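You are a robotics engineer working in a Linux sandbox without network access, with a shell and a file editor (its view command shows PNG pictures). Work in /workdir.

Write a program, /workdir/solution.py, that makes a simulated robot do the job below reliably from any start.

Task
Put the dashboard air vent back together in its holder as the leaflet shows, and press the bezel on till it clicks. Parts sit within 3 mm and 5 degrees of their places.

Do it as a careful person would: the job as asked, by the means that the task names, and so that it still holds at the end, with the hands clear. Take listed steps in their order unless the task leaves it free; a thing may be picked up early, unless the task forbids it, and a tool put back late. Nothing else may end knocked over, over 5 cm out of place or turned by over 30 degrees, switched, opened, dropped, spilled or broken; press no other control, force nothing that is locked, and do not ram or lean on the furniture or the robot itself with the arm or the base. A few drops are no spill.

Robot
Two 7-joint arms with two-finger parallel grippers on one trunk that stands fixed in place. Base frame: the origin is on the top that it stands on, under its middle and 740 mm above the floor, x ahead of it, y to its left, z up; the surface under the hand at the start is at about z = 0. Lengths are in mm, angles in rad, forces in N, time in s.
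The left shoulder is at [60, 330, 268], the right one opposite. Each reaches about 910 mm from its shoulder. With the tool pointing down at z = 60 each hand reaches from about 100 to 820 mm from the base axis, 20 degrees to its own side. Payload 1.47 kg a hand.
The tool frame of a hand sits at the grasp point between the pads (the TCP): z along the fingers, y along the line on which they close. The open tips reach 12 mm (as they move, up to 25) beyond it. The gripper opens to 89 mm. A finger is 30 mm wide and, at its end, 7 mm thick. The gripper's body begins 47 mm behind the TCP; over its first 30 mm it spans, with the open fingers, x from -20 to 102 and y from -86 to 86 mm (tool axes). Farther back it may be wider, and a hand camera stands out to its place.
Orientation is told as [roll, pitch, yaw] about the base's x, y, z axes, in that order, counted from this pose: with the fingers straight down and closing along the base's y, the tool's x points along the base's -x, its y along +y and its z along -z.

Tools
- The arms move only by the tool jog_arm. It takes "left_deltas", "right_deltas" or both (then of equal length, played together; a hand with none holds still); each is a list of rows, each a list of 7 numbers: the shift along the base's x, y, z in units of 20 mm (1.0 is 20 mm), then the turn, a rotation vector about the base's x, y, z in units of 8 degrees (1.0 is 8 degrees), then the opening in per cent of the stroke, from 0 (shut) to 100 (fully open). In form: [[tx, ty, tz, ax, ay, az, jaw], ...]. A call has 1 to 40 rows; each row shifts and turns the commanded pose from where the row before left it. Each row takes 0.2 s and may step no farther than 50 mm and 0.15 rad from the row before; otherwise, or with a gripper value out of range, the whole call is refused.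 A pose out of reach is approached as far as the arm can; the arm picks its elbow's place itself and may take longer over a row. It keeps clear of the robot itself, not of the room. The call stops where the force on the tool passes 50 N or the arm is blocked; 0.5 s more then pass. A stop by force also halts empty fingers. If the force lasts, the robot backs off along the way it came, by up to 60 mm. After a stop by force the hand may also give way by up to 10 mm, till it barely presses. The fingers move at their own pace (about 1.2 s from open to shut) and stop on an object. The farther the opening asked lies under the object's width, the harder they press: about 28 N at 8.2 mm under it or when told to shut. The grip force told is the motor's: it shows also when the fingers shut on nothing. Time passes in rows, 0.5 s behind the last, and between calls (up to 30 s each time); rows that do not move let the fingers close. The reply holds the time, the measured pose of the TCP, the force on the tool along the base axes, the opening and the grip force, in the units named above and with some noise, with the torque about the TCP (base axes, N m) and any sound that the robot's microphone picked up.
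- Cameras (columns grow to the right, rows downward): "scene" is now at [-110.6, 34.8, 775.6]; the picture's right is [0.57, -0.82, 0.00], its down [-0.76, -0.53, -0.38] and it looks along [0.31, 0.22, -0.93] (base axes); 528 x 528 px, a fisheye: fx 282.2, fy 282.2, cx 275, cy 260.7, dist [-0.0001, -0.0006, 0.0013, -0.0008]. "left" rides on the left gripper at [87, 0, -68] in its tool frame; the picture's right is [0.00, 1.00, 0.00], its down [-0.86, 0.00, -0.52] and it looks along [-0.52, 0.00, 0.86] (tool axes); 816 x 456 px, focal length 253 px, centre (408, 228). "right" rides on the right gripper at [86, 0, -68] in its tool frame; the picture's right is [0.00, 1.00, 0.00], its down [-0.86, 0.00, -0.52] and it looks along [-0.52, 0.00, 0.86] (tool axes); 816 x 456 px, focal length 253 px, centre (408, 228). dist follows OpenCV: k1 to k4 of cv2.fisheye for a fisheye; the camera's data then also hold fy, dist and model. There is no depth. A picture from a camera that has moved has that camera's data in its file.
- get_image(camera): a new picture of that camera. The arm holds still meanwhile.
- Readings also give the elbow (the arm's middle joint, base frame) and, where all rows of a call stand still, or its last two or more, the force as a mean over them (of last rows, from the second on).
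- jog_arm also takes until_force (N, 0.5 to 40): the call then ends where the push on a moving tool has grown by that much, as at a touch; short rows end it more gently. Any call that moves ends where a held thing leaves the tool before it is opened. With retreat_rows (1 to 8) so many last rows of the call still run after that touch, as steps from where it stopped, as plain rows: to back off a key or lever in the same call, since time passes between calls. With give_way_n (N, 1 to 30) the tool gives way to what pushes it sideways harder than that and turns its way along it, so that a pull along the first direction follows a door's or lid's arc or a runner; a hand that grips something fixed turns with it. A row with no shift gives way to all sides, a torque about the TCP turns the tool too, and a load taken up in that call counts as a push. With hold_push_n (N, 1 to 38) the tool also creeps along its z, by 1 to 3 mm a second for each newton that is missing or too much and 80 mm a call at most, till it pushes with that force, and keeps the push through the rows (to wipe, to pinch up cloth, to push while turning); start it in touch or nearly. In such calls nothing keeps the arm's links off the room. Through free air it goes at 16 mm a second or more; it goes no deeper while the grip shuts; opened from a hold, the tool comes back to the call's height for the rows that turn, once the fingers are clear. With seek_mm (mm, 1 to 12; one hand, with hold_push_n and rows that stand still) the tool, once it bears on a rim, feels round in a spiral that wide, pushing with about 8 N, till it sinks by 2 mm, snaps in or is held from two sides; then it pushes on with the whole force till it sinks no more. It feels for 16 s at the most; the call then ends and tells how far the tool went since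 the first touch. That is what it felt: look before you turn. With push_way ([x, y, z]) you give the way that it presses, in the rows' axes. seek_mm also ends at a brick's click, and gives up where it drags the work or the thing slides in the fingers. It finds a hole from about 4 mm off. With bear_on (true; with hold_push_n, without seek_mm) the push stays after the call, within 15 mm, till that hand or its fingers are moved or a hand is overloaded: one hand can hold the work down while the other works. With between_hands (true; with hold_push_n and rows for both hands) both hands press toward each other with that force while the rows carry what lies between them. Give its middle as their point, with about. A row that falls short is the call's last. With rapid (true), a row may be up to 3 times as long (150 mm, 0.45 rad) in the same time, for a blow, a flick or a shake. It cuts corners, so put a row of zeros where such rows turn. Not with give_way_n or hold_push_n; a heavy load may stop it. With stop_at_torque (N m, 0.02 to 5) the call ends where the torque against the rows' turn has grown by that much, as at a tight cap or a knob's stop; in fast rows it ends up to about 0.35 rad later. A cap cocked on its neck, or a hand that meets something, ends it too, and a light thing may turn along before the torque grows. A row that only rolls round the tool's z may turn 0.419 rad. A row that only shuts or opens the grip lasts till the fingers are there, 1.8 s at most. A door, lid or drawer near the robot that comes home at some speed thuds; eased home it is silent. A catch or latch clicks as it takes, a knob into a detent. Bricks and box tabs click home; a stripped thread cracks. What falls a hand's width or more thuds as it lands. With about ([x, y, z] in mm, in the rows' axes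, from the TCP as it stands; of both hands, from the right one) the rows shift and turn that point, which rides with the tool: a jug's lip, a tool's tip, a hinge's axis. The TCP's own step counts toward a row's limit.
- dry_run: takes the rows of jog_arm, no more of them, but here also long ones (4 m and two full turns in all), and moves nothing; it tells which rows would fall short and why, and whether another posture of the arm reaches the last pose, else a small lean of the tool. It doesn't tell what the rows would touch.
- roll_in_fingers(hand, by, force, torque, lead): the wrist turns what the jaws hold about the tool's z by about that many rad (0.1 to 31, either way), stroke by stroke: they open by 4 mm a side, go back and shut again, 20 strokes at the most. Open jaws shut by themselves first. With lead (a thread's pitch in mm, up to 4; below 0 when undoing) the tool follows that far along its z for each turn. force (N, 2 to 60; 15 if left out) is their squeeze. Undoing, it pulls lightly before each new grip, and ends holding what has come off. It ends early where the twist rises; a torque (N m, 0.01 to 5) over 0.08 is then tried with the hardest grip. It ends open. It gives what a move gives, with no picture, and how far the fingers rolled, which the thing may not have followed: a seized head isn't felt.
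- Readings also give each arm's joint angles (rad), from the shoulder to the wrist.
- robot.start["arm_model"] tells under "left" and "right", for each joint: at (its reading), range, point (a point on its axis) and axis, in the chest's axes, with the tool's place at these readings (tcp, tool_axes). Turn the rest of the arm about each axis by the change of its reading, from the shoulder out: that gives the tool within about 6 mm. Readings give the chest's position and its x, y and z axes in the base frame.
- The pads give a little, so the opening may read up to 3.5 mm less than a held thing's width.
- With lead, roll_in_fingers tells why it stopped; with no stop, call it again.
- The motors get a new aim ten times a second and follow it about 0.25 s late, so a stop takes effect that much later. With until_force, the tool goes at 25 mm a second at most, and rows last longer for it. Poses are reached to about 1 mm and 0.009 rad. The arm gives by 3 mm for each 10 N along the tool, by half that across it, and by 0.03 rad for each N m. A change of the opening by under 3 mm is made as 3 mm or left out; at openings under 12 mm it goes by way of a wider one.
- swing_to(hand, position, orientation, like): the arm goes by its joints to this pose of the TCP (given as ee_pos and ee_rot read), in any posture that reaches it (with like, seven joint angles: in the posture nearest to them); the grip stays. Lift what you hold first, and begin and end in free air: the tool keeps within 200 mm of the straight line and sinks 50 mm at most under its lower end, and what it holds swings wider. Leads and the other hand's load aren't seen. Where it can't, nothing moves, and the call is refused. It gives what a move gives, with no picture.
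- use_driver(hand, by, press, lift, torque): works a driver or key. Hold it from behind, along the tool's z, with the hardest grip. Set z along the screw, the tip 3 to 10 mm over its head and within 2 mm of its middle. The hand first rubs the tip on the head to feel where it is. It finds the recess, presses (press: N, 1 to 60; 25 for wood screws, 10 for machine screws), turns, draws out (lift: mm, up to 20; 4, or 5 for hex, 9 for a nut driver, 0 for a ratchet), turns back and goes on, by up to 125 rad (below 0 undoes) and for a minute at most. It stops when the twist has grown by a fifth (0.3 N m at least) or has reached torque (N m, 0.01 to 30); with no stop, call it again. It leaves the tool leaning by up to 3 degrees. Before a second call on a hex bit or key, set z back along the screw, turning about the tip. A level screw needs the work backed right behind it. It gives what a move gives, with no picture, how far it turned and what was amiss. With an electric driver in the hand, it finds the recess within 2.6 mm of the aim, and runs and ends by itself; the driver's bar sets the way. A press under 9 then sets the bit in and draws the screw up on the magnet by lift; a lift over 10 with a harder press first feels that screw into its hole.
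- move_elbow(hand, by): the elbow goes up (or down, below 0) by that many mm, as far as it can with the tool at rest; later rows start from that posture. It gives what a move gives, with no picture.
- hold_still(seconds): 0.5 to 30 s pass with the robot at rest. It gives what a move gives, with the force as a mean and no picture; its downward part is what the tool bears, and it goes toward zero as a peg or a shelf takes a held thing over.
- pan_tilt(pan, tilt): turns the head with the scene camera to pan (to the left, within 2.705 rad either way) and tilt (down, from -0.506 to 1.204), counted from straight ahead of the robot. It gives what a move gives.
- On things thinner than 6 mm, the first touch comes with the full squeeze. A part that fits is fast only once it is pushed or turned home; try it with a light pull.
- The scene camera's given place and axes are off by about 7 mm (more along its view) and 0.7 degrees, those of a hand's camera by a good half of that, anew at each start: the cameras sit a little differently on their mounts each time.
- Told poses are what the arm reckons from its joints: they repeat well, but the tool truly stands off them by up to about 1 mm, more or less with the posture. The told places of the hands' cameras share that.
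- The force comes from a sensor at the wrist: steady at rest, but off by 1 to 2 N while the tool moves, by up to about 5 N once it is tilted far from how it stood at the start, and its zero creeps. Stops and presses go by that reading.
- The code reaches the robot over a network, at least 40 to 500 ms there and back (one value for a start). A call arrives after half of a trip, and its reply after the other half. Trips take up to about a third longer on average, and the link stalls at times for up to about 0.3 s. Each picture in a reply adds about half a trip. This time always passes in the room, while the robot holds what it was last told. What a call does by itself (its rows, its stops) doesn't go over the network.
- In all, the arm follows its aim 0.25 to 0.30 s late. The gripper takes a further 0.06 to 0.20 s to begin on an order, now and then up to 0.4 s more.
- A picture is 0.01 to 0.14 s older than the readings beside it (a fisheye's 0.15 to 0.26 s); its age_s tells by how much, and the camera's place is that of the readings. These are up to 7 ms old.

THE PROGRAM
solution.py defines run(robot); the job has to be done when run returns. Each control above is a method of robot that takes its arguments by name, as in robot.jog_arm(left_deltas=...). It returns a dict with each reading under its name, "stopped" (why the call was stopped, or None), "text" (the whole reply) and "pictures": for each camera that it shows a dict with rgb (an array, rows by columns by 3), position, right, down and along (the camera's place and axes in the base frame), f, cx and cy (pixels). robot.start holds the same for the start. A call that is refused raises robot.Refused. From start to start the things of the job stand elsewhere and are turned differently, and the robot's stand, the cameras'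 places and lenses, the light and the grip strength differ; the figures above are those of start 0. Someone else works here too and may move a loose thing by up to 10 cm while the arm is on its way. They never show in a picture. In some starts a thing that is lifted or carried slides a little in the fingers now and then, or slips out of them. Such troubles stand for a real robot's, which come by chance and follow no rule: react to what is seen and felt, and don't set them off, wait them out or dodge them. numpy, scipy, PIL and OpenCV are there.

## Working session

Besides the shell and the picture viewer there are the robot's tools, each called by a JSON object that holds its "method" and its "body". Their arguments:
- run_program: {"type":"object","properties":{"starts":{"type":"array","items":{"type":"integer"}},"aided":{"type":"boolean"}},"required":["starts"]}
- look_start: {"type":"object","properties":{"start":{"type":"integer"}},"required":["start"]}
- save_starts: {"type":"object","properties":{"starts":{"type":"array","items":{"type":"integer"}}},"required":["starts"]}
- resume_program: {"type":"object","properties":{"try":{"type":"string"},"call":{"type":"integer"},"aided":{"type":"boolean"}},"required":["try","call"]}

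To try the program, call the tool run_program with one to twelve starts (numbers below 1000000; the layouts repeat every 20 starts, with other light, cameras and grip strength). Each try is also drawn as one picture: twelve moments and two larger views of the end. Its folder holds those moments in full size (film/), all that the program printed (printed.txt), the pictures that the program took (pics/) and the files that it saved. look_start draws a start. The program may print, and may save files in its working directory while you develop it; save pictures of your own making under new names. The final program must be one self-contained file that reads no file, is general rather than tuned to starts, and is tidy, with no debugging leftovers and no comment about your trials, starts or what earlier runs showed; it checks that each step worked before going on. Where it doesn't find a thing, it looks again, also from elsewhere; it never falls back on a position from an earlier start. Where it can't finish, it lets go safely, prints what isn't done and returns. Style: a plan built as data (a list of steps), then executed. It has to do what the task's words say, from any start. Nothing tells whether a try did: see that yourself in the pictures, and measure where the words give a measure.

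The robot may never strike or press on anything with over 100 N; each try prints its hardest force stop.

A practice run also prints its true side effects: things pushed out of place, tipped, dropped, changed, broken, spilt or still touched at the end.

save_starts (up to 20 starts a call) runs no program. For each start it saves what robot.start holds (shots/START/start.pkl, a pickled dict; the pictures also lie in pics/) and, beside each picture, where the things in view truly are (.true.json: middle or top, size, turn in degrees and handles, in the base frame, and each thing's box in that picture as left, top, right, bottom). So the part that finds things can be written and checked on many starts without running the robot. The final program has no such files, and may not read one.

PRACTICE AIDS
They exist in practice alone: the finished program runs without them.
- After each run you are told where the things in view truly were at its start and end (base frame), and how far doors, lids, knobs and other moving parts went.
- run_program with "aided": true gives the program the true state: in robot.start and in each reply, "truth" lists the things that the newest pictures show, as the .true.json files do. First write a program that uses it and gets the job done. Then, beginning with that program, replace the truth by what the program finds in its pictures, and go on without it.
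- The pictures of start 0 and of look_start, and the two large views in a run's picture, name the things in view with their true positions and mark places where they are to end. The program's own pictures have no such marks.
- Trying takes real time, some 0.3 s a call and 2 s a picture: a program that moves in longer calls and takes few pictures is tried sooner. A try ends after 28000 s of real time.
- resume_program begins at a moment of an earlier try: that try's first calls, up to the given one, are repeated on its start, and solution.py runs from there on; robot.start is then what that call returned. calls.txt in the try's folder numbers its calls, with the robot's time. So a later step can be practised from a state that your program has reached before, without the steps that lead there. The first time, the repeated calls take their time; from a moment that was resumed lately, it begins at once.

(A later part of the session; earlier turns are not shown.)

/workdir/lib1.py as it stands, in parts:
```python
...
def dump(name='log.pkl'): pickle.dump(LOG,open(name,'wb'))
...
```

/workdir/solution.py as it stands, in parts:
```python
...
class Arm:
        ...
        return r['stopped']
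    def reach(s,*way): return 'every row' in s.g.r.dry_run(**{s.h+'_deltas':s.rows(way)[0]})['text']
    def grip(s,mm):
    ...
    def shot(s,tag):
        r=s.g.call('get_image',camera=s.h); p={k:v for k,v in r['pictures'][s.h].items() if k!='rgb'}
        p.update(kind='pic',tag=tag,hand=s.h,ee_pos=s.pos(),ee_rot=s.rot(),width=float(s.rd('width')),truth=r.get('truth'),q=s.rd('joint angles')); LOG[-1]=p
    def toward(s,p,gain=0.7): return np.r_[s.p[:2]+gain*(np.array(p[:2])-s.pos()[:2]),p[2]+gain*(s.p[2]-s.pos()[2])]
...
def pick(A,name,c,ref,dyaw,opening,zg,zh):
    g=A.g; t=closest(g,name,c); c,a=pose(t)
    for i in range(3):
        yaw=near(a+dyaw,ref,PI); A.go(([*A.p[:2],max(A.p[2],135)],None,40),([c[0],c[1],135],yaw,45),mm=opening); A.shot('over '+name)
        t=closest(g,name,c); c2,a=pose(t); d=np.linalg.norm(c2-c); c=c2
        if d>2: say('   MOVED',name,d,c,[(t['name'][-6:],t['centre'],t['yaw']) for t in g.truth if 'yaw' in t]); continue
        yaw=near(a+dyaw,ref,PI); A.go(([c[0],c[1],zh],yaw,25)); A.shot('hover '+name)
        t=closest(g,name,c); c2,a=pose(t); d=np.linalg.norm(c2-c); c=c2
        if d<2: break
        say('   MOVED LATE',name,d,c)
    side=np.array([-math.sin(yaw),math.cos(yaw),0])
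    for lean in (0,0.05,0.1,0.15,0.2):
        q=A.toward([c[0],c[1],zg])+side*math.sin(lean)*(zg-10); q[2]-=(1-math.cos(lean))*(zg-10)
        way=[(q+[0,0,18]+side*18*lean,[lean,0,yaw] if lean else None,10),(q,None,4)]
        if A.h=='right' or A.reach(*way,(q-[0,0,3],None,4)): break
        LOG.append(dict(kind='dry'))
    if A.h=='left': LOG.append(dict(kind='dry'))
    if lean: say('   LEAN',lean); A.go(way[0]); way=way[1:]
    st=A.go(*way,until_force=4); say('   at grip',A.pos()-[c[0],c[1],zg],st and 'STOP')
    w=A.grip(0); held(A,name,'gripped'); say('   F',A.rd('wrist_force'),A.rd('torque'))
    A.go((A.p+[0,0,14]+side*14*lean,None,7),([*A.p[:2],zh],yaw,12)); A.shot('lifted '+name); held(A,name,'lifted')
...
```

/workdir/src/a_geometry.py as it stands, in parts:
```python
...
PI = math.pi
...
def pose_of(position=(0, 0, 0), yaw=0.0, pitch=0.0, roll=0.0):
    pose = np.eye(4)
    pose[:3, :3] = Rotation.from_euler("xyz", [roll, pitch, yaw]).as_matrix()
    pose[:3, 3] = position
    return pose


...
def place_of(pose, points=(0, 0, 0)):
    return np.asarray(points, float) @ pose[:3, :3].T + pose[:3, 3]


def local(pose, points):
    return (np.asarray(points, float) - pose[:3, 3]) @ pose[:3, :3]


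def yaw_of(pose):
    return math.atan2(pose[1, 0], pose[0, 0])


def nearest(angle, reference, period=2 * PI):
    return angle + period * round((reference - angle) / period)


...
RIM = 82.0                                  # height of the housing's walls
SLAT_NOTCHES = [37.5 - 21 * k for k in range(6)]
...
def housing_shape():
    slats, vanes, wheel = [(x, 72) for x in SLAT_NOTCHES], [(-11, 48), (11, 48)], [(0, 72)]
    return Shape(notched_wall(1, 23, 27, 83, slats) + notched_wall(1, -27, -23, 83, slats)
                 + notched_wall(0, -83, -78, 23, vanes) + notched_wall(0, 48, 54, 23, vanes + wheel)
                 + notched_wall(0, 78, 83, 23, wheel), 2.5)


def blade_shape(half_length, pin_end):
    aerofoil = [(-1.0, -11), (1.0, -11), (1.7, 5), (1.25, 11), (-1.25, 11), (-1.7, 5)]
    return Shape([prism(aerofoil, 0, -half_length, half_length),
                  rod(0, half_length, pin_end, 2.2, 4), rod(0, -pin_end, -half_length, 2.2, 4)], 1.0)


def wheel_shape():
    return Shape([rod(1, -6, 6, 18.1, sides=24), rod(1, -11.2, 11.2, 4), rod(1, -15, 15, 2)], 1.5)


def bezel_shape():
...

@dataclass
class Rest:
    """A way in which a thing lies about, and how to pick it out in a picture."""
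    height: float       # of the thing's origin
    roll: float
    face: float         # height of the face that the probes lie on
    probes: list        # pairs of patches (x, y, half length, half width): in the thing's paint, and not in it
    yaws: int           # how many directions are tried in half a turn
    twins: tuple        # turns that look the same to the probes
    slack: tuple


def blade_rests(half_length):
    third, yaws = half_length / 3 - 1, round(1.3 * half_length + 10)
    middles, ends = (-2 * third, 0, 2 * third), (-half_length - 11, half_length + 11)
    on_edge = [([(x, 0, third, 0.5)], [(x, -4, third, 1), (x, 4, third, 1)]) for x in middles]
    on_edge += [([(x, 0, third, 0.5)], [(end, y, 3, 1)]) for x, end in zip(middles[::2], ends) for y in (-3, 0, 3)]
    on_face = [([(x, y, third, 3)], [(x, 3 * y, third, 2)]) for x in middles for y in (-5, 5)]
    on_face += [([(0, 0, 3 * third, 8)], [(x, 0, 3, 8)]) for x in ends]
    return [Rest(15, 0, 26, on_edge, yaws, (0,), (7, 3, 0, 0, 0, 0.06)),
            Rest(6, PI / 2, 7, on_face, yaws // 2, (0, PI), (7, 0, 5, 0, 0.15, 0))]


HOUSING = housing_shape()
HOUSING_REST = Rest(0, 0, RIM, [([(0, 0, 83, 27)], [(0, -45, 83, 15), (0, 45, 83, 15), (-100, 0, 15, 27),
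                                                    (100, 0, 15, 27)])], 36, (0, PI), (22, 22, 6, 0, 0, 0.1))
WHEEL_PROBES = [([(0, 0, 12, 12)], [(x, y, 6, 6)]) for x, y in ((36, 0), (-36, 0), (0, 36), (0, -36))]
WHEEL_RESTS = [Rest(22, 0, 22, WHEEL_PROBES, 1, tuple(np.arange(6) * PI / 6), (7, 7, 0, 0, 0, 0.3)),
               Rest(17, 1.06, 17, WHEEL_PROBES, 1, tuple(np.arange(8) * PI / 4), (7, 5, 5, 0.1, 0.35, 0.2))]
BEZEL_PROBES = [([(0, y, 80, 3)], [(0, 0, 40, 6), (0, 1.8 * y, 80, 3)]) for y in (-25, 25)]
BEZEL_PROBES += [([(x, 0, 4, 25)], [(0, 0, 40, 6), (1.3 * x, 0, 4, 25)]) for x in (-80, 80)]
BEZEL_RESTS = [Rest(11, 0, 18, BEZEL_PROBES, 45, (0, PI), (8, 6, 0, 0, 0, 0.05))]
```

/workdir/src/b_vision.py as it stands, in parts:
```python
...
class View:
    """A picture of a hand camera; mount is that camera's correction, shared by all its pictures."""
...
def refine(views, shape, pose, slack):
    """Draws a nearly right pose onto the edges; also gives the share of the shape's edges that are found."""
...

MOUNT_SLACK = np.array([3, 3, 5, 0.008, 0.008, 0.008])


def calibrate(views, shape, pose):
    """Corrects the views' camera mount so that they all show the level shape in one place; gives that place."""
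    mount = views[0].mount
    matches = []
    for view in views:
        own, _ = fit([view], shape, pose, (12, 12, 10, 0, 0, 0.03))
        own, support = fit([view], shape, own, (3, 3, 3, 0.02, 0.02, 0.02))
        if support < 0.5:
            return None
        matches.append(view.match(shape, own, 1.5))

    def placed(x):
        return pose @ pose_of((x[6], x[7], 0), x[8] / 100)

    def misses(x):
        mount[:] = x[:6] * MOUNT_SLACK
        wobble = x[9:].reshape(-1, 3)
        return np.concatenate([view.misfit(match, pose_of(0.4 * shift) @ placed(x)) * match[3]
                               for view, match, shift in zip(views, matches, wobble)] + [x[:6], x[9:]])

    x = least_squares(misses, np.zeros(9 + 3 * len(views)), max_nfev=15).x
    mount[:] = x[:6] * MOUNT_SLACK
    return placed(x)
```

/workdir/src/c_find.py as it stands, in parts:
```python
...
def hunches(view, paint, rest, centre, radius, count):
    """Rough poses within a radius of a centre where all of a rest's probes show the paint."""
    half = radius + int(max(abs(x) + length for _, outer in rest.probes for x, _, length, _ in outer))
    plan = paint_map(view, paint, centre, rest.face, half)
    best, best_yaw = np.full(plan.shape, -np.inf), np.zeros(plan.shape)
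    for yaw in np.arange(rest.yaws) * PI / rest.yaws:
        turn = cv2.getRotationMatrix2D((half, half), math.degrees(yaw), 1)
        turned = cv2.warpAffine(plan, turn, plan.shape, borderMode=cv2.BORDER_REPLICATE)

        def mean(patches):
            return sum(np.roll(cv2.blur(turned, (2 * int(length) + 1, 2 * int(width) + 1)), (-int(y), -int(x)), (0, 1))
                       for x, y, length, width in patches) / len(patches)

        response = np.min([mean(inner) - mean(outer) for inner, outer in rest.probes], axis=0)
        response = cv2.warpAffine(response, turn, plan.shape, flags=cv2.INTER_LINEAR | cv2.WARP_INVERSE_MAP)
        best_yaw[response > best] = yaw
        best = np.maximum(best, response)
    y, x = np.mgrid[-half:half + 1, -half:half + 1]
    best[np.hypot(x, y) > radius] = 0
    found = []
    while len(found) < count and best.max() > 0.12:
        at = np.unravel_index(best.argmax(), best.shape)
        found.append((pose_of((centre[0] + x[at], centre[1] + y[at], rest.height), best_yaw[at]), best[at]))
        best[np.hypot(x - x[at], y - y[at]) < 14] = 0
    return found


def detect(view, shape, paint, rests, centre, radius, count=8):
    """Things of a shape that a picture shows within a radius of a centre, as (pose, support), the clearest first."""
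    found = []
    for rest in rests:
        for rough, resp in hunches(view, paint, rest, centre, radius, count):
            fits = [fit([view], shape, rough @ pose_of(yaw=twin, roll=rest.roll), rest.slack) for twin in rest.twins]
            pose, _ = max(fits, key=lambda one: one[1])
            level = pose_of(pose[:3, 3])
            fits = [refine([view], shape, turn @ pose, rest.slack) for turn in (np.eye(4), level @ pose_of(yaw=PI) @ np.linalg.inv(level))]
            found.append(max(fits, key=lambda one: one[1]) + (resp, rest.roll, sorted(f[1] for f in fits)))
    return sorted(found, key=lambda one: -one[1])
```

```bash
cd /workdir; python3 - <<'E'
s=open('src/a_geometry.py').read()
a=s.index('HOUSING = housing_shape()')
s=s[:a]+'''@dataclass
class Kind:
    """A kind of thing: how it looks and, for a part, how it is held and put in."""
    name: str
    shape: Shape
    paint: object
    rests: list
    symmetry: float = PI        # the least turn about z that leaves it the same
    width: float = 0            # between the fingers
    opening: float = 0          # of the fingers on their way round it
    depth: float = 0            # from the TCP down to its middle
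    slide: tuple = ()           # how far it may sit off that in the fingers
    tight: int = 0              # the axis along which it has the least play in the housing
    entered: float = 0          # with its middle this low it is past everything that it can catch on
    let_go: float = 0           # and it is not taken lower than this


def blade_kind(name, half_length, slide):
    return Kind(name, blade_shape(half_length, half_length + 3.9), pale, blade_rests(half_length),
                width=3.1, opening=13, depth=25.5, slide=slide, entered=79, let_go=75)


def housing_kind():
    around = [(0, -45, 83, 15), (0, 45, 83, 15), (-100, 0, 15, 27), (100, 0, 15, 27)]
    rest = Rest(0, 0, RIM, [([(0, 0, 83, 27)], around)], 36, (0, PI), (22, 22, 6, 0, 0, 0.1))
    return Kind("housing", housing_shape(), dark, [rest], 2 * PI)


def wheel_kind():
    probes = [([(0, 0, 12, 12)], [(x, y, 6, 6)]) for x, y in ((36, 0), (-36, 0), (0, 36), (0, -36))]
    rests = [Rest(22, 0, 22, probes, 1, tuple(np.arange(6) * PI / 6), (7, 7, 0, 0, 0, 0.3)),
             Rest(17, 1.06, 17, probes, 1, tuple(np.arange(8) * PI / 4), (7, 5, 5, 0.1, 0.35, 0.2))]
    return Kind("thumb wheel", wheel_shape(), red, rests, width=12, opening=22, depth=31,
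                slide=(1, 1.5, 9, 0, 0, 0), tight=1, entered=80, let_go=72)


def bezel_kind():
    probes = [([(0, y, 80, 3)], [(0, 0, 40, 6), (0, 1.8 * y, 80, 3)]) for y in (-25, 25)]
    probes += [([(x, 0, 4, 25)], [(0, 0, 40, 6), (1.3 * x, 0, 4, 25)]) for x in (-80, 80)]
    rest = Rest(11, 0, 18, probes, 45, (0, PI), (8, 6, 0, 0, 0, 0.05))
    return Kind("bezel", bezel_shape(), dark, [rest], 2 * PI, width=60, opening=68, depth=17.5,
                slide=(3, 1.5, 9, 0.01, 0.06, 0.012), entered=89.5, let_go=81.5)


HOUSING, WHEEL, BEZEL = housing_kind(), wheel_kind(), bezel_kind()
VANE = blade_kind("vane", 62, (2, 1.5, 0, 0, 0, 0.012))
SLAT = blade_kind("slat", 22.2, (0, 1.5, 0, 0, 0, 0))


'''
open('src/a_geometry.py','w').write(s)
s=open('src/c_find.py').read()
a=s.index('def detect(')
s=s[:a]+'''def detect(view, kind, centre, radius, count):
    """Things of a kind that a picture shows within a radius of a centre, as (pose, support), the clearest first."""
    found = []
    for rest in kind.rests:
        for rough in hunches(view, kind.paint, rest, centre, radius, count):
            pose, _ = clearest(fit([view], kind.shape, rough @ pose_of(yaw=twin, roll=rest.roll), rest.slack)
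                               for twin in rest.twins)
            found.append(clearest(refine([view], kind.shape, turned(pose, turn), rest.slack) for turn in (0, PI)))
    distinct = []
    for pose, support in sorted(found, key=lambda one: -one[1]):
        if support > 0.35 and all(distance(pose, other) > 20 for other, _ in distinct):
            distinct.append((pose, support))
    return distinct


'''
s=s.replace("found.append((pose_of((centre[0] + x[at], centre[1] + y[at], rest.height), best_yaw[at]), best[at]))","found.append(pose_of((centre[0] + x[at], centre[1] + y[at], rest.height), best_yaw[at]))")
open('src/c_find.py','w').write(s)
s=open('src/a_geometry.py').read()
s=s.replace('''def nearest(angle''','''def turned(pose, yaw):
    """The pose after a turn about the vertical through its origin."""
    return pose_of(pose[:3, 3], yaw) @ pose_of(-pose[:3, 3]) @ pose


def distance(pose, other):
    return float(np.linalg.norm(pose[:2, 3] - other[:2, 3]))


def nearest(angle''')
open('src/a_geometry.py','w').write(s)
s=open('src/b_vision.py').read()
s=s.replace('''MOUNT_SLACK =''','''def clearest(fits):
    return max(fits, key=lambda one: one[1])


MOUNT_SLACK =''')
open('src/b_vision.py','w').write(s)
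E
cat > src/d_arm.py <<'E'
# ---------------------------------------------------------------- moving

WIDE = 88.7             # the fingers' full opening
CARRY = 148.0           # at this height of the TCP a held part clears everything
LOOK = 135.0            # and at this one the empty fingers do
EASY_YAW = -2.0         # both wrists have room to either side of it


class Trouble(Exception):
    """Something did not go as it should."""


def stance(x, y, z, yaw, pitch=0.0, roll=0.0):
    """Where a hand is to be; the yaw counts whole turns of the wrist."""
    return np.array([x, y, z, yaw, pitch, roll], float)


def hand_pose(state):
    return pose_of(state[:3], *state[3:])


class Arm:
    def __init__(self, robot, side, base, rest):
        self.robot, self.side, self.base, self.rest = robot, side, np.array(base, float), rest
        self.reply, self.opening = robot.start, WIDE
        self.mount, self.calibrated = np.zeros(6), False
        self.load = None            # the width of what the fingers are to be holding
        self.aim = self.state(0.0)

    def read(self, name):
        return np.array(self.reply[f"{self.side}_{name}"], float)

    def state(self, yaw_near=None):
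        roll, pitch, yaw = self.read("ee_rot")
        return stance(*self.read("ee_pos"), nearest(yaw, self.aim[3] if yaw_near is None else yaw_near), pitch, roll)

    def pose(self):
        return hand_pose(self.state())

    def rows(self, start, end, step):
        """Rows from one stance to another, on an arc that keeps its distance from the arm's own base."""
        def polar(state):
            x, y = state[:2] - self.base
            return np.r_[math.hypot(x, y), math.atan2(y, x), state[2:]]

        a, b = polar(start), polar(end)
        length = np.linalg.norm((b - a)[:3] * [1, max(a[0], b[0]), 1])
        way = np.linspace(a, b, 1 + math.ceil(max(length / step, np.linalg.norm((b - a)[3:]) / 0.14, 1)))
        way[:, :2] = self.base + way[:, :1] * np.c_[np.cos(way[:, 1]), np.sin(way[:, 1])]
        turns = Rotation.from_euler("xyz", way[:, :2:-1])
        spins = np.degrees((turns[1:] * turns[:-1].inv()).as_rotvec()) / 8
        return np.c_[np.diff(way[:, :3], axis=0) / 20, spins, np.full(len(spins), self.jaw())].tolist()

    def jaw(self):
        return min(100.0, 100 * self.opening / WIDE)

    def jog(self, rows, **options):
        self.reply = self.robot.jog_arm(**{f"{self.side}_deltas": rows}, **options)

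    def reaches(self, *stances):
        """Whether the arm could follow straight lines through these stances."""
        way = [self.aim, *stances]
        rows = [row for start, end in zip(way, way[1:]) for row in self.rows(start, end, 60)]
        return len(rows) > 40 or "every row" in self.robot.dry_run(**{f"{self.side}_deltas": rows})["text"]

    def go(self, target, step=40.0, touch=None):
        """Moves toward a stance, with touch only until something pushes back; tells whether it got there."""
        rows, halfway = self.rows(self.aim, target, step), (self.aim[3] + target[3]) / 2
        for first in range(0, len(rows), 40):
            self.jog(rows[first:first + 40], **({"until_force": touch} if touch else {}))
            if self.reply["stopped"]:
                break
        now = self.state(halfway)
        arrived = not self.reply["stopped"] and "out of reach" not in self.reply["text"]
        self.aim = target.copy() if arrived and np.linalg.norm((now - target)[:3]) < 3.5 else now
        if self.load and abs(self.read("width") - self.load) > 1 + 0.2 * self.load:
            self.load = None
            raise Trouble("the part slipped out of the fingers")
        return arrived

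    def touched(self):
        return "force" in (self.reply["stopped"] or "")

    def move(self, target, step=40.0):
        """Moves to a stance through free air."""
        for _ in range(2):
            if self.go(target, step) or np.abs((self.aim - target) * [1, 1, 1, 50, 50, 50]).max() < 3:
                return
        raise Trouble(f"the {self.side} hand cannot get to {np.round(target[:3])}")

    def rise(self, height, step=20.0):
        if self.aim[2] < height - 1:
            self.move(np.r_[self.aim[:2], height, self.aim[3:]], step)

    def travel(self, target, opening=None):
        """Goes up, across and down to a stance; the fingers take a new opening on the way across."""
        self.rise(CARRY if self.load else LOOK)
        self.opening = self.opening if opening is None else opening
        self.move(np.r_[target[:2], max(target[2], self.aim[2] if self.aim[2] > 250 or self.load else LOOK), target[3:]])
        if self.aim[2] > target[2] + 1:
            self.move(target, 15)

    def corrected(self, target, gain=0.7):
        """A stance shifted against the error with which the arm now follows its aim."""
        return target + gain * (self.aim - self.state()) * [1, 1, 1, 1, 0, 0]

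    def grip(self, opening):
        self.opening = opening
        self.jog([[0, 0, 0, 0, 0, 0, self.jaw()]])
        return float(self.read("width"))

    def look(self, screens=()):
        picture = self.robot.get_image(camera=self.side)["pictures"][self.side]
        view = View(picture, self.mount, self.pose(), float(self.read("width")))
        view.screens += screens
        return view


E
cat > src/e_job.py <<'E'
# ---------------------------------------------------------------- the job

HOUSING_LOOKOUTS = [stance(230, 40, 270, 0), stance(280, 180, 270, -PI / 2), stance(280, -130, 270, -PI / 2)]
PART_LOOKOUTS = {"left": [(0, 230), (0, 370), (70, 110), (-40, 100)],
                 "right": [(10, -270), (10, -130), (60, -400), (-40, -40)]}
RETRIES = [0, 1.2, -1.2, 2.4, -2.4, 3.6, -3.6]


class Job:
    def __init__(self, robot):
        self.robot = robot
        self.arms = {"left": Arm(robot, "left", (60, 330), stance(230, 520, 200, -PI / 2)),
                     "right": Arm(robot, "right", (60, -330), stance(280, -170, 200, -PI / 2))}
        self.housing = None
        self.fitted = []            # (kind, pose in the housing) of the parts that are in

    # -------- getting ready

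    def unfold_left_arm(self):
        """Brings the left arm into the posture in which it can work close to its own base."""
        arm, target = self.arms["left"], stance(113.5, 523, 170, -PI / 2)
        arm.move(stance(167, 715, 220, 0))
        arm.reply = self.robot.swing_to(hand="left", position=target[:3].tolist(), orientation=[0, 0, target[3]],
                                        like=[-0.4, -0.45, -0.66, 2.56, 2.81, -0.97, -2.39])
        arm.aim = arm.state(target[3])
        arm.travel(arm.rest)

    def find_housing(self):
        arm = self.arms["right"]
        self.arms["left"].travel(self.arms["left"].rest)
        for lookout in HOUSING_LOOKOUTS:
            arm.travel(lookout)
            for pose, support in detect(arm.look(), HOUSING, lookout[:2], 260, 2):
                if support > 0.6:
                    self.housing = pose_of((*pose[:2, 3], 0), yaw_of(pose))
                    return
        raise Trouble("the housing is nowhere to be seen")

    def take_turn(self, side):
        """Sends the other hand out of the way; the first time, calibrates this hand's camera on the housing."""
        for other in self.arms.values():
            if other.side != side and np.linalg.norm((other.aim - other.rest)[:3]) > 5:
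                other.travel(other.rest, WIDE)
        arm = self.arms[side]
        if not arm.calibrated:
            x, y, yaw = *self.housing[:2, 3], nearest(yaw_of(self.housing), EASY_YAW, PI)
            views = []
            for spot in (stance(x + 20, y + 70 * np.sign(arm.base[1]), 200, yaw), stance(x, y, LOOK, yaw),
                         stance(x - 15, y, LOOK, yaw - PI / 2), stance(x, y, LOOK, yaw - PI)):
                if arm.reaches(spot):
                    arm.travel(spot, WIDE)
                    views.append(arm.look())
            housing = calibrate(views, HOUSING.shape, self.housing) if len(views) > 1 else None
            if housing is None:
                arm.mount[:] = 0
                self.find_housing()
                raise Trouble("the housing was not where it had been seen")
            self.housing, arm.calibrated = housing, True
        return arm

    # -------- looking

    def screens(self):
        return [(HOUSING.shape, self.housing)] + [(kind.shape, self.housing @ seat) for kind, seat in self.fitted]

    def see_housing(self, view):
        """Measures the housing anew, since it has play in its holder; tells whether it is still about there."""
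        pose, support = fit([view], HOUSING.shape, self.housing, (3, 3, 0, 0, 0, 0.02))
        if support > 0.5:
            self.housing = pose
        return support > 0.5

    def search(self, arm, kind):
        """Finds a loose part and leaves the hand over it."""
        for dx, dy in PART_LOOKOUTS[arm.side]:
            spot = self.housing[:2, 3] + (dx, dy) - arm.base
            spot = arm.base + spot * max(1, 190 / np.linalg.norm(spot))
            arm.travel(stance(*spot, 200, -PI / 2), WIDE)
            for rough, _ in detect(arm.look(self.screens()[:1]), kind, spot + (0, 30), 170, 4)[:3]:
                over = stance(*rough[:2, 3], LOOK, nearest(yaw_of(rough), EASY_YAW, PI))
                arm.opening = kind.opening
                arm.go(over)
                for pose, support in detect(arm.look(self.screens()[:1]), kind, rough[:2, 3], 25, 2):
                    if support > 0.55:
                        return pose
        raise Trouble(f"no loose {kind.name} is to be seen")

    # -------- handling

    def pick(self, arm, kind, part):
        """Takes an upright part; gives its pose in the hand."""
        yaw = nearest(yaw_of(part), EASY_YAW, PI)
        arm.move(stance(*part[:2, 3], part[2, 3] + kind.depth + 27, yaw), 20)
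        seen, support = fit([arm.look(self.screens()[:1])], kind.shape, part, (3, 3, 0, 0, 0, 0.03))
        if support < 0.45:
            raise Trouble(f"the {kind.name} is no longer where it was seen")
        yaw = nearest(yaw_of(seen), yaw, PI)
        away = local(pose_of((*arm.base, 0), yaw), seen[:3, 3])
        for lean in (0, 0.05, 0.1, 0.15):
            tilt = (3 * lean * np.sign(away[0]), 0) if kind is WHEEL else (0, -lean * np.sign(away[1]))
            axis = pose_of(yaw=yaw, pitch=tilt[0], roll=tilt[1])[:3, 2]
            grasp = arm.corrected(stance(*(seen[:3, 3] + kind.depth * axis), yaw, *tilt))
            before, beyond = grasp + np.r_[20 * axis, 0, 0, 0], grasp - np.r_[3 * axis, 0, 0, 0]
            if arm.reaches(before, beyond):
                break
        else:
            raise Trouble(f"the {kind.name} is out of reach")
        if lean:
            arm.move(before, 8)
        if not arm.go(grasp, 4, touch=4):
            raise Trouble(f"the fingers did not get round the {kind.name}")
        offset = local(arm.pose(), seen[:3, 3])
        if abs(arm.grip(0) - kind.width) > 1.5:
            arm.grip(kind.opening)
            raise Trouble(f"the fingers did not close on the {kind.name}")
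        arm.load = kind.width
        arm.move(before, 7)
        arm.move(np.r_[before[:2], CARRY, yaw, 0, 0], 20)
        return pose_of((offset[0], 0, offset[2]), nearest(yaw_of(seen) - yaw, 0, PI) * 0 + PI * round((yaw_of(seen) - yaw) / PI))

    def hand_for(self, kind, held, seat, height):
        """The stance that brings a held part over its seat, with its middle at a height."""
        goal = self.housing @ seat
        yaw = nearest(yaw_of(goal) - yaw_of(held), EASY_YAW - 0.3, kind.symmetry)
        return stance(*((*goal[:2, 3], height) - place_of(pose_of(yaw=yaw), held[:3, 3])), yaw)

    def insert(self, arm, kind, held, seat):
        """Lowers a held part into its seat, feeling along its tight way where it catches, and lets go."""
        arm.travel(self.hand_for(kind, held, seat, 112))
        view = arm.look()
        pose, support = fit([view], kind.shape, view.hand_pose @ held, kind.slide)
        if support > 0.35:
            held = np.linalg.inv(view.hand_pose) @ pose
        view.screens.append((kind.shape, view.hand_pose @ held))
        if not self.see_housing(view):
            raise Trouble("the housing was not where it had been seen")
        way = np.r_[(self.housing @ seat)[:3, kind.tight], 0, 0, 0]

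        def lower(shift):
            for height, step, gain in ((kind.entered + 9, 4, 0.7), (kind.let_go, 2, 0.5)):
                if not arm.go(arm.corrected(self.hand_for(kind, held, seat, height) + shift * way, gain), step, touch=3):
                    break
            return place_of(arm.pose(), held[:3, 3])[2]

        heights = {}
        for shift in RETRIES:
            heights[shift] = lower(shift)
            if heights[shift] < kind.entered:
                break
            arm.rise(arm.aim[2] + 14, 8)
        else:
            lower(min(heights, key=heights.get))
        arm.load = None
        arm.grip(kind.width + 3 + kind.width / 9)
        arm.rise(arm.aim[2] + 12, 6)

    def inspect(self, arm, kind, seat):
        """Looks at a seat along it and across it; gives the pose in the housing of the part there, or None."""
        goal = self.housing @ seat
        along = nearest(yaw_of(goal), EASY_YAW - 0.3, PI)
        views = []
        for yaw, ahead in ((along, 0), (nearest(along + PI / 2, EASY_YAW - 0.3, PI), 22)):
            arm.travel(stance(*(goal[:2, 3] + ahead * np.array([math.cos(yaw), math.sin(yaw)])), LOOK + 3, yaw), WIDE)
            views.append(arm.look())
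        if kind is not BEZEL:
            self.see_housing(views[-1])
        for view in views:
            view.screens += self.screens()
        pose, support = fit(views, kind.shape, self.housing @ seat, (1.5, 1.5, 2, 0.1, 0.04, 0.03))
        return np.linalg.inv(self.housing) @ pose if support > 0.5 else None

    def fit_part(self, kind, side, seat):
        for _ in range(5):
            try:
                arm = self.take_turn(side)
                held = self.pick(arm, kind, self.search(arm, kind))
                self.insert(arm, kind, held, seat)
                self.inspect(arm, kind, seat)
                self.fitted.append((kind, seat))
                return
            except Trouble as trouble:
                print(f"{trouble}; trying again")
        raise Trouble(f"the {kind.name} would not go in")

    def press_bezel(self):
        """Presses with the open fingertips on the bezel's long bars, harder and harder until it clicks."""
        arm = self.take_turn("right")
        x, y, yaw = *self.housing[:2, 3], nearest(yaw_of(self.housing) - 1.017, EASY_YAW, PI)
        arm.travel(stance(x, y, 112, yaw), WIDE)
        if arm.go(arm.corrected(stance(x, y, 98, yaw)), 2, touch=3):
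            raise Trouble("the fingers found no bezel to press")
        slip, clicked = np.zeros(2), False
        for force in (10, 16, 21, 26, 30, 34, 38):
            rows = [[*(slip / 40).tolist(), 0, 0, 0, 0, 100]] * 2 + [[0, 0, 0, 0, 0, 0, 100]] * 5
            arm.jog(rows, hold_push_n=force)
            clicked = "heard: snap" in arm.reply["text"]
            if clicked or arm.reply["stopped"]:
                break
            slip = 0.3 * arm.read("wrist_force")[:2]
        arm.aim = arm.state()
        arm.rise(LOOK, 8)
        if not clicked:
            raise Trouble("the bezel did not click")

    def clear_hands(self):
        for arm in self.arms.values():
            arm.travel(arm.rest, WIDE)


# ---------------------------------------------------------------- the plan

@dataclass
class Step:
    title: str
    action: object
    arguments: tuple = ()


PLAN = [
    Step("unfold the left arm", Job.unfold_left_arm),
    Step("find the housing in its holder", Job.find_housing),
    *[Step(f"lay in vane {n}", Job.fit_part, (VANE, "right", pose_of((-15, y, 46))))
      for n, y in enumerate((11, -11), 1)],
    *[Step(f"lay in slat {n}", Job.fit_part, (SLAT, "left", pose_of((SLAT_NOTCHES[k], 0, 70), PI / 2)))
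      for n, k in enumerate((0, 5, 1, 4, 2, 3), 1)],
    Step("lay in the thumb wheel", Job.fit_part, (WHEEL, "right", pose_of((66, 0, 74), PI / 2))),
    Step("lay the bezel on, its small window over the wheel", Job.fit_part, (BEZEL, "right", pose_of((0, 0, 85)))),
    Step("press the bezel on till it clicks", Job.press_bezel),
    Step("take the hands clear", Job.clear_hands),
]


def run(robot):
    job = Job(robot)
    for number, step in enumerate(PLAN):
        try:
            step.action(job, *step.arguments)
        except (Trouble, robot.Refused) as trouble:
            print(f"Stopped: {trouble}. Not done: " + "; ".join(left.title for left in PLAN[number:]))
            return
        print(f"Done: {step.title}")
E
cat > shim.py <<'E'


# ======== development shim
import pickle as _pk, time as _tm, traceback as _tb
np.set_printoptions(precision=1, suppress=True, linewidth=200)
_OUT, _LOG, _ST = [], [], dict(truth=None, t=0, n=0)
def say(*a): _OUT.append('%6.1f ' % _ST['t'] + ' '.join(str(x) for x in a))
_print = print
def print(*a): say('##', *a); (_print(*a) if not str(a[0]).startswith('Done') else None)
def _P(p): return '%s y%.1f p%.1f r%.1f' % (p[:3, 3], *np.degrees(Rotation.from_matrix(p[:3, :3]).as_euler('xyz'))[::-1])
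def _near(name, p):
    T = [t for t in _ST['truth'] or [] if name.split()[-1] in t['name']]
    if not T: return ''
    t = min(T, key=lambda t: np.linalg.norm(np.array(t['centre']) - p[:3, 3]))
    return '| true %s y%s t%s' % (t['centre'], t['yaw'], t.get('tilt'))
class _Robot:
    def __init__(s, r): s._r = r; s.start = r.start; s.Refused = r.Refused
    def __getattr__(s, name):
        def call(**k):
            r = getattr(s._r, name)(**k); _ST['n'] += 1
            if r.get('truth') is not None: _ST['truth'] = r['truth']
            _ST['t'] = r.get('time_s') or _ST['t']
            if name == 'dry_run':
                if 'every row' not in r['text']: say('    dry', r['text'][:170].replace('\n', ' '))
            else:
                for l in r.get('text', '').split('\n'):
                    if any(w in l for w in ('reach', 'heard', 'stopped in')) and 'as was asked' not in l: say('    ! call', _ST['n'], l[:150])
            return r
        return call
_look = Arm.look
def _look2(s, *a):
    v = _look(s, *a); _LOG.append(dict(told=v.told, focal=v.focal, centre=v.centre, mount=s.mount, hand_pose=v.hand_pose, opening=float(s.read('width')), side=s.side, truth=_ST['truth'], call=_ST['n'], where=_tb.extract_stack()[-2].name, housing=_ST['job'].housing))
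    v.id = len(_LOG) - 1; return v
Arm.look = _look2
_KINDS = {id(k.shape): k.name for k in (HOUSING, WHEEL, BEZEL, VANE, SLAT)}
_fit, _detect, _go, _grip, _cal, _init = fit, detect, Arm.go, Arm.grip, calibrate, Job.__init__
def fit(views, shape, pose, slack):
    r = _fit(views, shape, pose, slack); w = _tb.extract_stack()[-2].name
    if w not in ('<genexpr>', '<listcomp>', 'detect', 'calibrate'): say('  fit', w, [v.id for v in views], _KINDS.get(id(shape)), 'moved', local(pose, r[0][:3, 3]), _P(r[0]), 's%.2f' % r[1], _near(_KINDS.get(id(shape), '?'), r[0]))
    return r
def detect(view, kind, *a):
    r = _detect(view, kind, *a); say('  detect', view.id, kind.name, '; '.join('%s s%.2f' % (_P(p), s) for p, s in r[:4]), _near(kind.name, r[0][0]) if r else ''); return r
def calibrate(views, *a):
    r = _cal(views, *a); say('  calibrate', len(views), views[0].mount * [1, 1, 1, 57, 57, 57], r is not None and _P(r)); return r
def _go2(s, target, step=40.0, touch=None):
    r = _go(s, target, step, touch)
    if touch: say('    feel', 'ok' if r else 'STOP', s.state()[:3], 'err', (s.state() - target)[:3], 'F', s.read('wrist_force'))
    return r
def _grip2(s, o): r = _grip(s, o); say('    grip call', _ST['n'], round(o, 1), '->', r, 'q', s.read('joint angles')); return r
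def _init2(s, r): _init(s, r); _ST['job'] = s
Arm.go, Arm.grip, Job.__init__ = _go2, _grip2, _init2
_run = run
def run(robot):
    try: _run(_Robot(robot))
    except Exception: say(_tb.format_exc()); _print(_tb.format_exc())
    finally:
        say('END', [(t['name'][-5:], t['centre'], t.get('tilt')) for t in _ST['truth'] or [] if 'tilt' in t])
        open('out.txt', 'w').write('\n'.join(_OUT) + '\n'); _pk.dump(_LOG, open('log.pkl', 'wb'))
E
cat > build.sh <<'E'
#!/bin/sh
# usage: build.sh [extra files...]
cd /workdir; cat src/[a-z]_*.py "$@" > solution.py; python3 -c "import solution" && wc -l solution.py
E
chmod +x build.sh; ./build.sh shim.py
```

```text
881 solution.py
```

{"method": "run_program", "body": {"starts": [3,16,10,2], "aided": true}}

```text
start 3: the program ran to its end; ended at 453 s after 312 calls; force stops 0; side effects: none; picture: runs/014_start3/film.png
truly, at the start (base frame, mm): silver slat middle [193.0, 437.0, 15.0], turned -86.0 degrees; silver slat middle [238.0, 440.0, 15.0], turned -86.0 degrees; silver slat middle [283.0, 443.0, 15.0], turned -86.0 degrees; silver slat middle [198.0, 353.0, 15.0], turned -86.0 degrees; silver slat middle [243.0, 356.0, 15.0], turned -86.0 degrees; silver slat middle [288.0, 359.0, 15.0], turned -86.0 degrees; white vane middle [187.0, -88.0, 15.0], turned -89.0 degrees; white vane middle [227.0, -88.0, 15.0], turned -89.0 degrees; red thumb wheel middle [210.0, -206.0, 22.0], turned -89.0 degrees; black bezel middle [301.0, -121.0, 11.0], turned -89.0 degrees; air vent leaflet middle [551.0, 147.0, 133.0], turned -85.0 degrees; vent housing middle [250.0, 150.0, 51.0], turned -90.0 degrees; vent holder middle [250.0, 150.0, 19.0], turned -90.0 degrees; grey parts tray middle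 [255.0, -122.0, 7.0], turned -89.0 degrees; garage door section middle [826.0, 39.0, 427.0], turned to -0.0 degrees (shut 0.0, open 95.0)
truly, at the end (base frame, mm): silver slat middle [248.0, 113.0, 70.0], turned -180.0 degrees; silver slat middle [250.0, 197.0, 70.0], turned 180.0 degrees; silver slat middle [249.0, 133.0, 70.0], turned 180.0 degrees; silver slat middle [250.0, 175.0, 70.0], turned 180.0 degrees; silver slat middle [250.0, 154.0, 70.0], turned 180.0 degrees; silver slat middle [249.0, 218.0, 70.0], turned -180.0 degrees; white vane middle [260.0, 166.0, 46.0], turned -90.0 degrees; white vane middle [238.0, 166.0, 46.0], turned -90.0 degrees; red thumb wheel middle [249.0, 84.0, 74.0], turned -89.0 degrees; black bezel middle [249.0, 150.0, 84.0], turned -90.0 degrees; grey parts tray middle [254.0, -121.0, 7.0], turned -89.0 degrees; blue parts tray middle [244.0, 398.0, 6.0], turned -86.0 degrees; vent housing middle [249.0, 150.0, 51.0], turned -90.0 degrees; teal towel middle [504.0, -395.0, 20.0], its own corners [[523.0, -391.0, 1.0], [574.0, -454.0, 1.0], [517.0, -434.0, 51.0], [437.0, -300.0, 1.0]], 29% lying open; vent holder middle [250.0, 150.0, 19.0], turned -90.0 degrees; air vent leaflet middle [551.0, 147.0, 133.0], turned -85.0 degrees
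truly, parts that move: garage door section turns from 0 (shut) to 95 (open) degrees: -0 at the start, -0 to -0 on the way, -0 at the end
the part slipped out of the fingers; trying again

start 16: the program ran to its end; ended at 161 s after 109 calls; force stops 0; side effects: none; picture: runs/014_start16/film.png
truly, at the start (base frame, mm): silver slat middle [155.0, 532.0, 15.0], turned -90.0 degrees; silver slat middle [200.0, 532.0, 15.0], turned -90.0 degrees; silver slat middle [245.0, 532.0, 15.0], turned -90.0 degrees; silver slat middle [155.0, 448.0, 15.0], turned -90.0 degrees; silver slat middle [200.0, 448.0, 15.0], turned -90.0 degrees; silver slat middle [245.0, 448.0, 15.0], turned -90.0 degrees; white vane middle [138.0, -18.0, 15.0], turned -67.0 degrees; white vane middle [175.0, -2.0, 15.0], turned -67.0 degrees; red thumb wheel middle [204.0, -118.0, 22.0], turned -67.0 degrees; black bezel middle [256.0, -5.0, 11.0], turned -67.0 degrees; air vent leaflet middle [512.0, 170.0, 133.0], turned -87.0 degrees; garage door section middle [777.0, 139.0, 427.0], turned to -0.0 degrees (shut 0.0, open 95.0); grey parts tray middle [214.0, -23.0, 7.0], turned -67.0 degrees; vent housing middle [200.0, 250.0, 51.0], turned -90.0 degrees
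truly, at the end (base frame, mm): silver slat middle [155.0, 532.0, 15.0], turned -90.0 degrees; silver slat middle [200.0, 532.0, 15.0], turned -90.0 degrees; silver slat middle [245.0, 532.0, 15.0], turned -90.0 degrees; silver slat middle [155.0, 448.0, 15.0], turned -90.0 degrees; silver slat middle [200.0, 448.0, 15.0], turned -90.0 degrees; silver slat middle [245.0, 448.0, 15.0], turned -90.0 degrees; white vane middle [210.0, 265.0, 46.0], turned -90.0 degrees; red thumb wheel middle [204.0, -118.0, 22.0], turned -67.0 degrees; black bezel middle [255.0, -5.0, 11.0], turned -67.0 degrees; grey parts tray middle [213.0, -23.0, 7.0], turned -67.0 degrees; blue parts tray middle [200.0, 490.0, 6.0], turned -90.0 degrees; teal towel middle [453.0, -295.0, 20.0], its own corners [[473.0, -291.0, 1.0], [523.0, -354.0, 1.0], [467.0, -334.0, 51.0], [386.0, -200.0, 1.0]], 29% lying open; vent housing middle [199.0, 250.0, 51.0], turned -90.0 degrees; vent holder middle [200.0, 250.0, 19.0], turned -90.0 degrees; air vent leaflet middle [512.0, 170.0, 133.0], turned -87.0 degrees
truly, parts that move: garage door section turns from 0 (shut) to 95 (open) degrees: -0 at the start, -0 to -0 on the way, -0 at the end
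the right hand cannot get to [167. 264. 138.]; trying again
the fingers did not get round the vane; trying again
the fingers did not get round the vane; trying again
the fingers did not close on the vane; trying again
the fingers did not close on the vane; trying again
Stopped: the vane would not go in. Not done: lay in vane 2; lay in slat 1; lay in slat 2; lay in slat 3; lay in slat 4; lay in slat 5; lay in slat 6; lay in the thumb wheel; lay the bezel on, its small window over the wheel; press the bezel on till it clicks; take the hands clear

start 10: the program ran to its end; ended at 520 s after 314 calls; force stops 0; side effects: none; picture: runs/014_start10/film.png
truly, at the start (base frame, mm): silver slat middle [198.0, 432.0, 15.0], turned -89.0 degrees; silver slat middle [243.0, 433.0, 15.0], turned -89.0 degrees; silver slat middle [288.0, 434.0, 15.0], turned -89.0 degrees; silver slat middle [200.0, 348.0, 15.0], turned -89.0 degrees; silver slat middle [245.0, 349.0, 15.0], turned -89.0 degrees; silver slat middle [290.0, 350.0, 15.0], turned -89.0 degrees; white vane middle [182.0, -105.0, 15.0], turned -77.0 degrees; white vane middle [221.0, -96.0, 15.0], turned -77.0 degrees; red thumb wheel middle [229.0, -215.0, 22.0], turned -77.0 degrees; black bezel middle [300.0, -113.0, 11.0], turned -77.0 degrees; air vent leaflet middle [539.0, 74.0, 133.0], turned -92.0 degrees; vent housing middle [250.0, 150.0, 51.0], turned -90.0 degrees; vent holder middle [250.0, 150.0, 19.0], turned -90.0 degrees; grey parts tray middle [255.0, -123.0, 7.0], turned -77.0 degrees
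truly, at the end (base frame, mm): silver slat middle [249.0, 133.0, 70.0], turned 180.0 degrees; silver slat middle [249.0, 112.0, 70.0], turned 180.0 degrees; silver slat middle [249.0, 196.0, 70.0], turned 180.0 degrees; silver slat middle [249.0, 175.0, 70.0], turned 180.0 degrees; silver slat middle [249.0, 217.0, 70.0], turned 180.0 degrees; silver slat middle [249.0, 154.0, 70.0], turned -179.0 degrees; white vane middle [260.0, 165.0, 46.0], turned -90.0 degrees; white vane middle [238.0, 165.0, 46.0], turned -90.0 degrees; red thumb wheel middle [249.0, 84.0, 74.0], turned -90.0 degrees; black bezel middle [249.0, 149.0, 84.0], turned -90.0 degrees; grey parts tray middle [255.0, -122.0, 7.0], turned -77.0 degrees; blue parts tray middle [243.0, 391.0, 6.0], turned -89.0 degrees; vent housing middle [249.0, 149.0, 51.0], turned -90.0 degrees; teal towel middle [503.0, -395.0, 20.0], its own corners [[523.0, -391.0, 1.0], [573.0, -454.0, 1.0], [517.0, -434.0, 51.0], [436.0, -300.0, 1.0]], 29% lying open; air vent leaflet middle [539.0, 74.0, 133.0], turned -92.0 degrees; vent holder middle [250.0, 150.0, 19.0], turned -90.0 degrees
the part slipped out of the fingers; trying again

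start 2: the program ran to its end; ended at 424 s after 313 calls; force stops 0; side effects: none; picture: runs/014_start2/film.png
truly, at the start (base frame, mm): silver slat middle [205.0, 432.0, 15.0], turned -90.0 degrees; silver slat middle [250.0, 432.0, 15.0], turned -90.0 degrees; silver slat middle [295.0, 432.0, 15.0], turned -90.0 degrees; silver slat middle [205.0, 348.0, 15.0], turned -90.0 degrees; silver slat middle [250.0, 348.0, 15.0], turned -90.0 degrees; silver slat middle [295.0, 348.0, 15.0], turned -90.0 degrees; white vane middle [187.0, -76.0, 15.0], turned -90.0 degrees; white vane middle [227.0, -76.0, 15.0], turned -90.0 degrees; red thumb wheel middle [209.0, -194.0, 22.0], turned -90.0 degrees; black bezel middle [301.0, -110.0, 11.0], turned -90.0 degrees; air vent leaflet middle [530.0, 138.0, 133.0], turned -102.0 degrees; vent housing middle [250.0, 150.0, 51.0], turned -90.0 degrees; garage door section middle [826.0, 39.0, 427.0], turned to -0.0 degrees (shut 0.0, open 95.0); vent holder middle [250.0, 150.0, 19.0], turned -90.0 degrees; grey parts tray middle [255.0, -110.0, 7.0], turned -90.0 degrees
truly, at the end (base frame, mm): silver slat middle [249.0, 218.0, 70.0], turned -179.0 degrees; silver slat middle [249.0, 113.0, 70.0], turned -180.0 degrees; silver slat middle [249.0, 197.0, 70.0], turned 179.0 degrees; silver slat middle [249.0, 176.0, 70.0], turned 180.0 degrees; silver slat middle [249.0, 134.0, 70.0], turned 179.0 degrees; silver slat middle [249.0, 155.0, 70.0], turned -180.0 degrees; white vane middle [261.0, 166.0, 46.0], turned -90.0 degrees; white vane middle [238.0, 165.0, 46.0], turned -90.0 degrees; red thumb wheel middle [249.0, 84.0, 74.0], turned -90.0 degrees; black bezel middle [249.0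, 150.0, 84.0], turned -90.0 degrees; grey parts tray middle [253.0, -109.0, 7.0], turned -90.0 degrees; blue parts tray middle [249.0, 390.0, 6.0], turned -90.0 degrees; vent housing middle [249.0, 150.0, 51.0], turned -90.0 degrees; teal towel middle [503.0, -395.0, 20.0], its own corners [[523.0, -391.0, 1.0], [573.0, -454.0, 1.0], [517.0, -434.0, 51.0], [436.0, -300.0, 1.0]], 29% lying open; vent holder middle [250.0, 150.0, 19.0], turned -90.0 degrees; air vent leaflet middle [530.0, 138.0, 133.0], turned -102.0 degrees
truly, parts that move: garage door section turns from 0 (shut) to 95 (open) degrees: -0 at the start, -0 to -0 on the way, -0 at the end
the fingers did not get round the bezel; trying again
the fingers did not get round the bezel; trying again
the fingers did not get round the bezel; trying again
```

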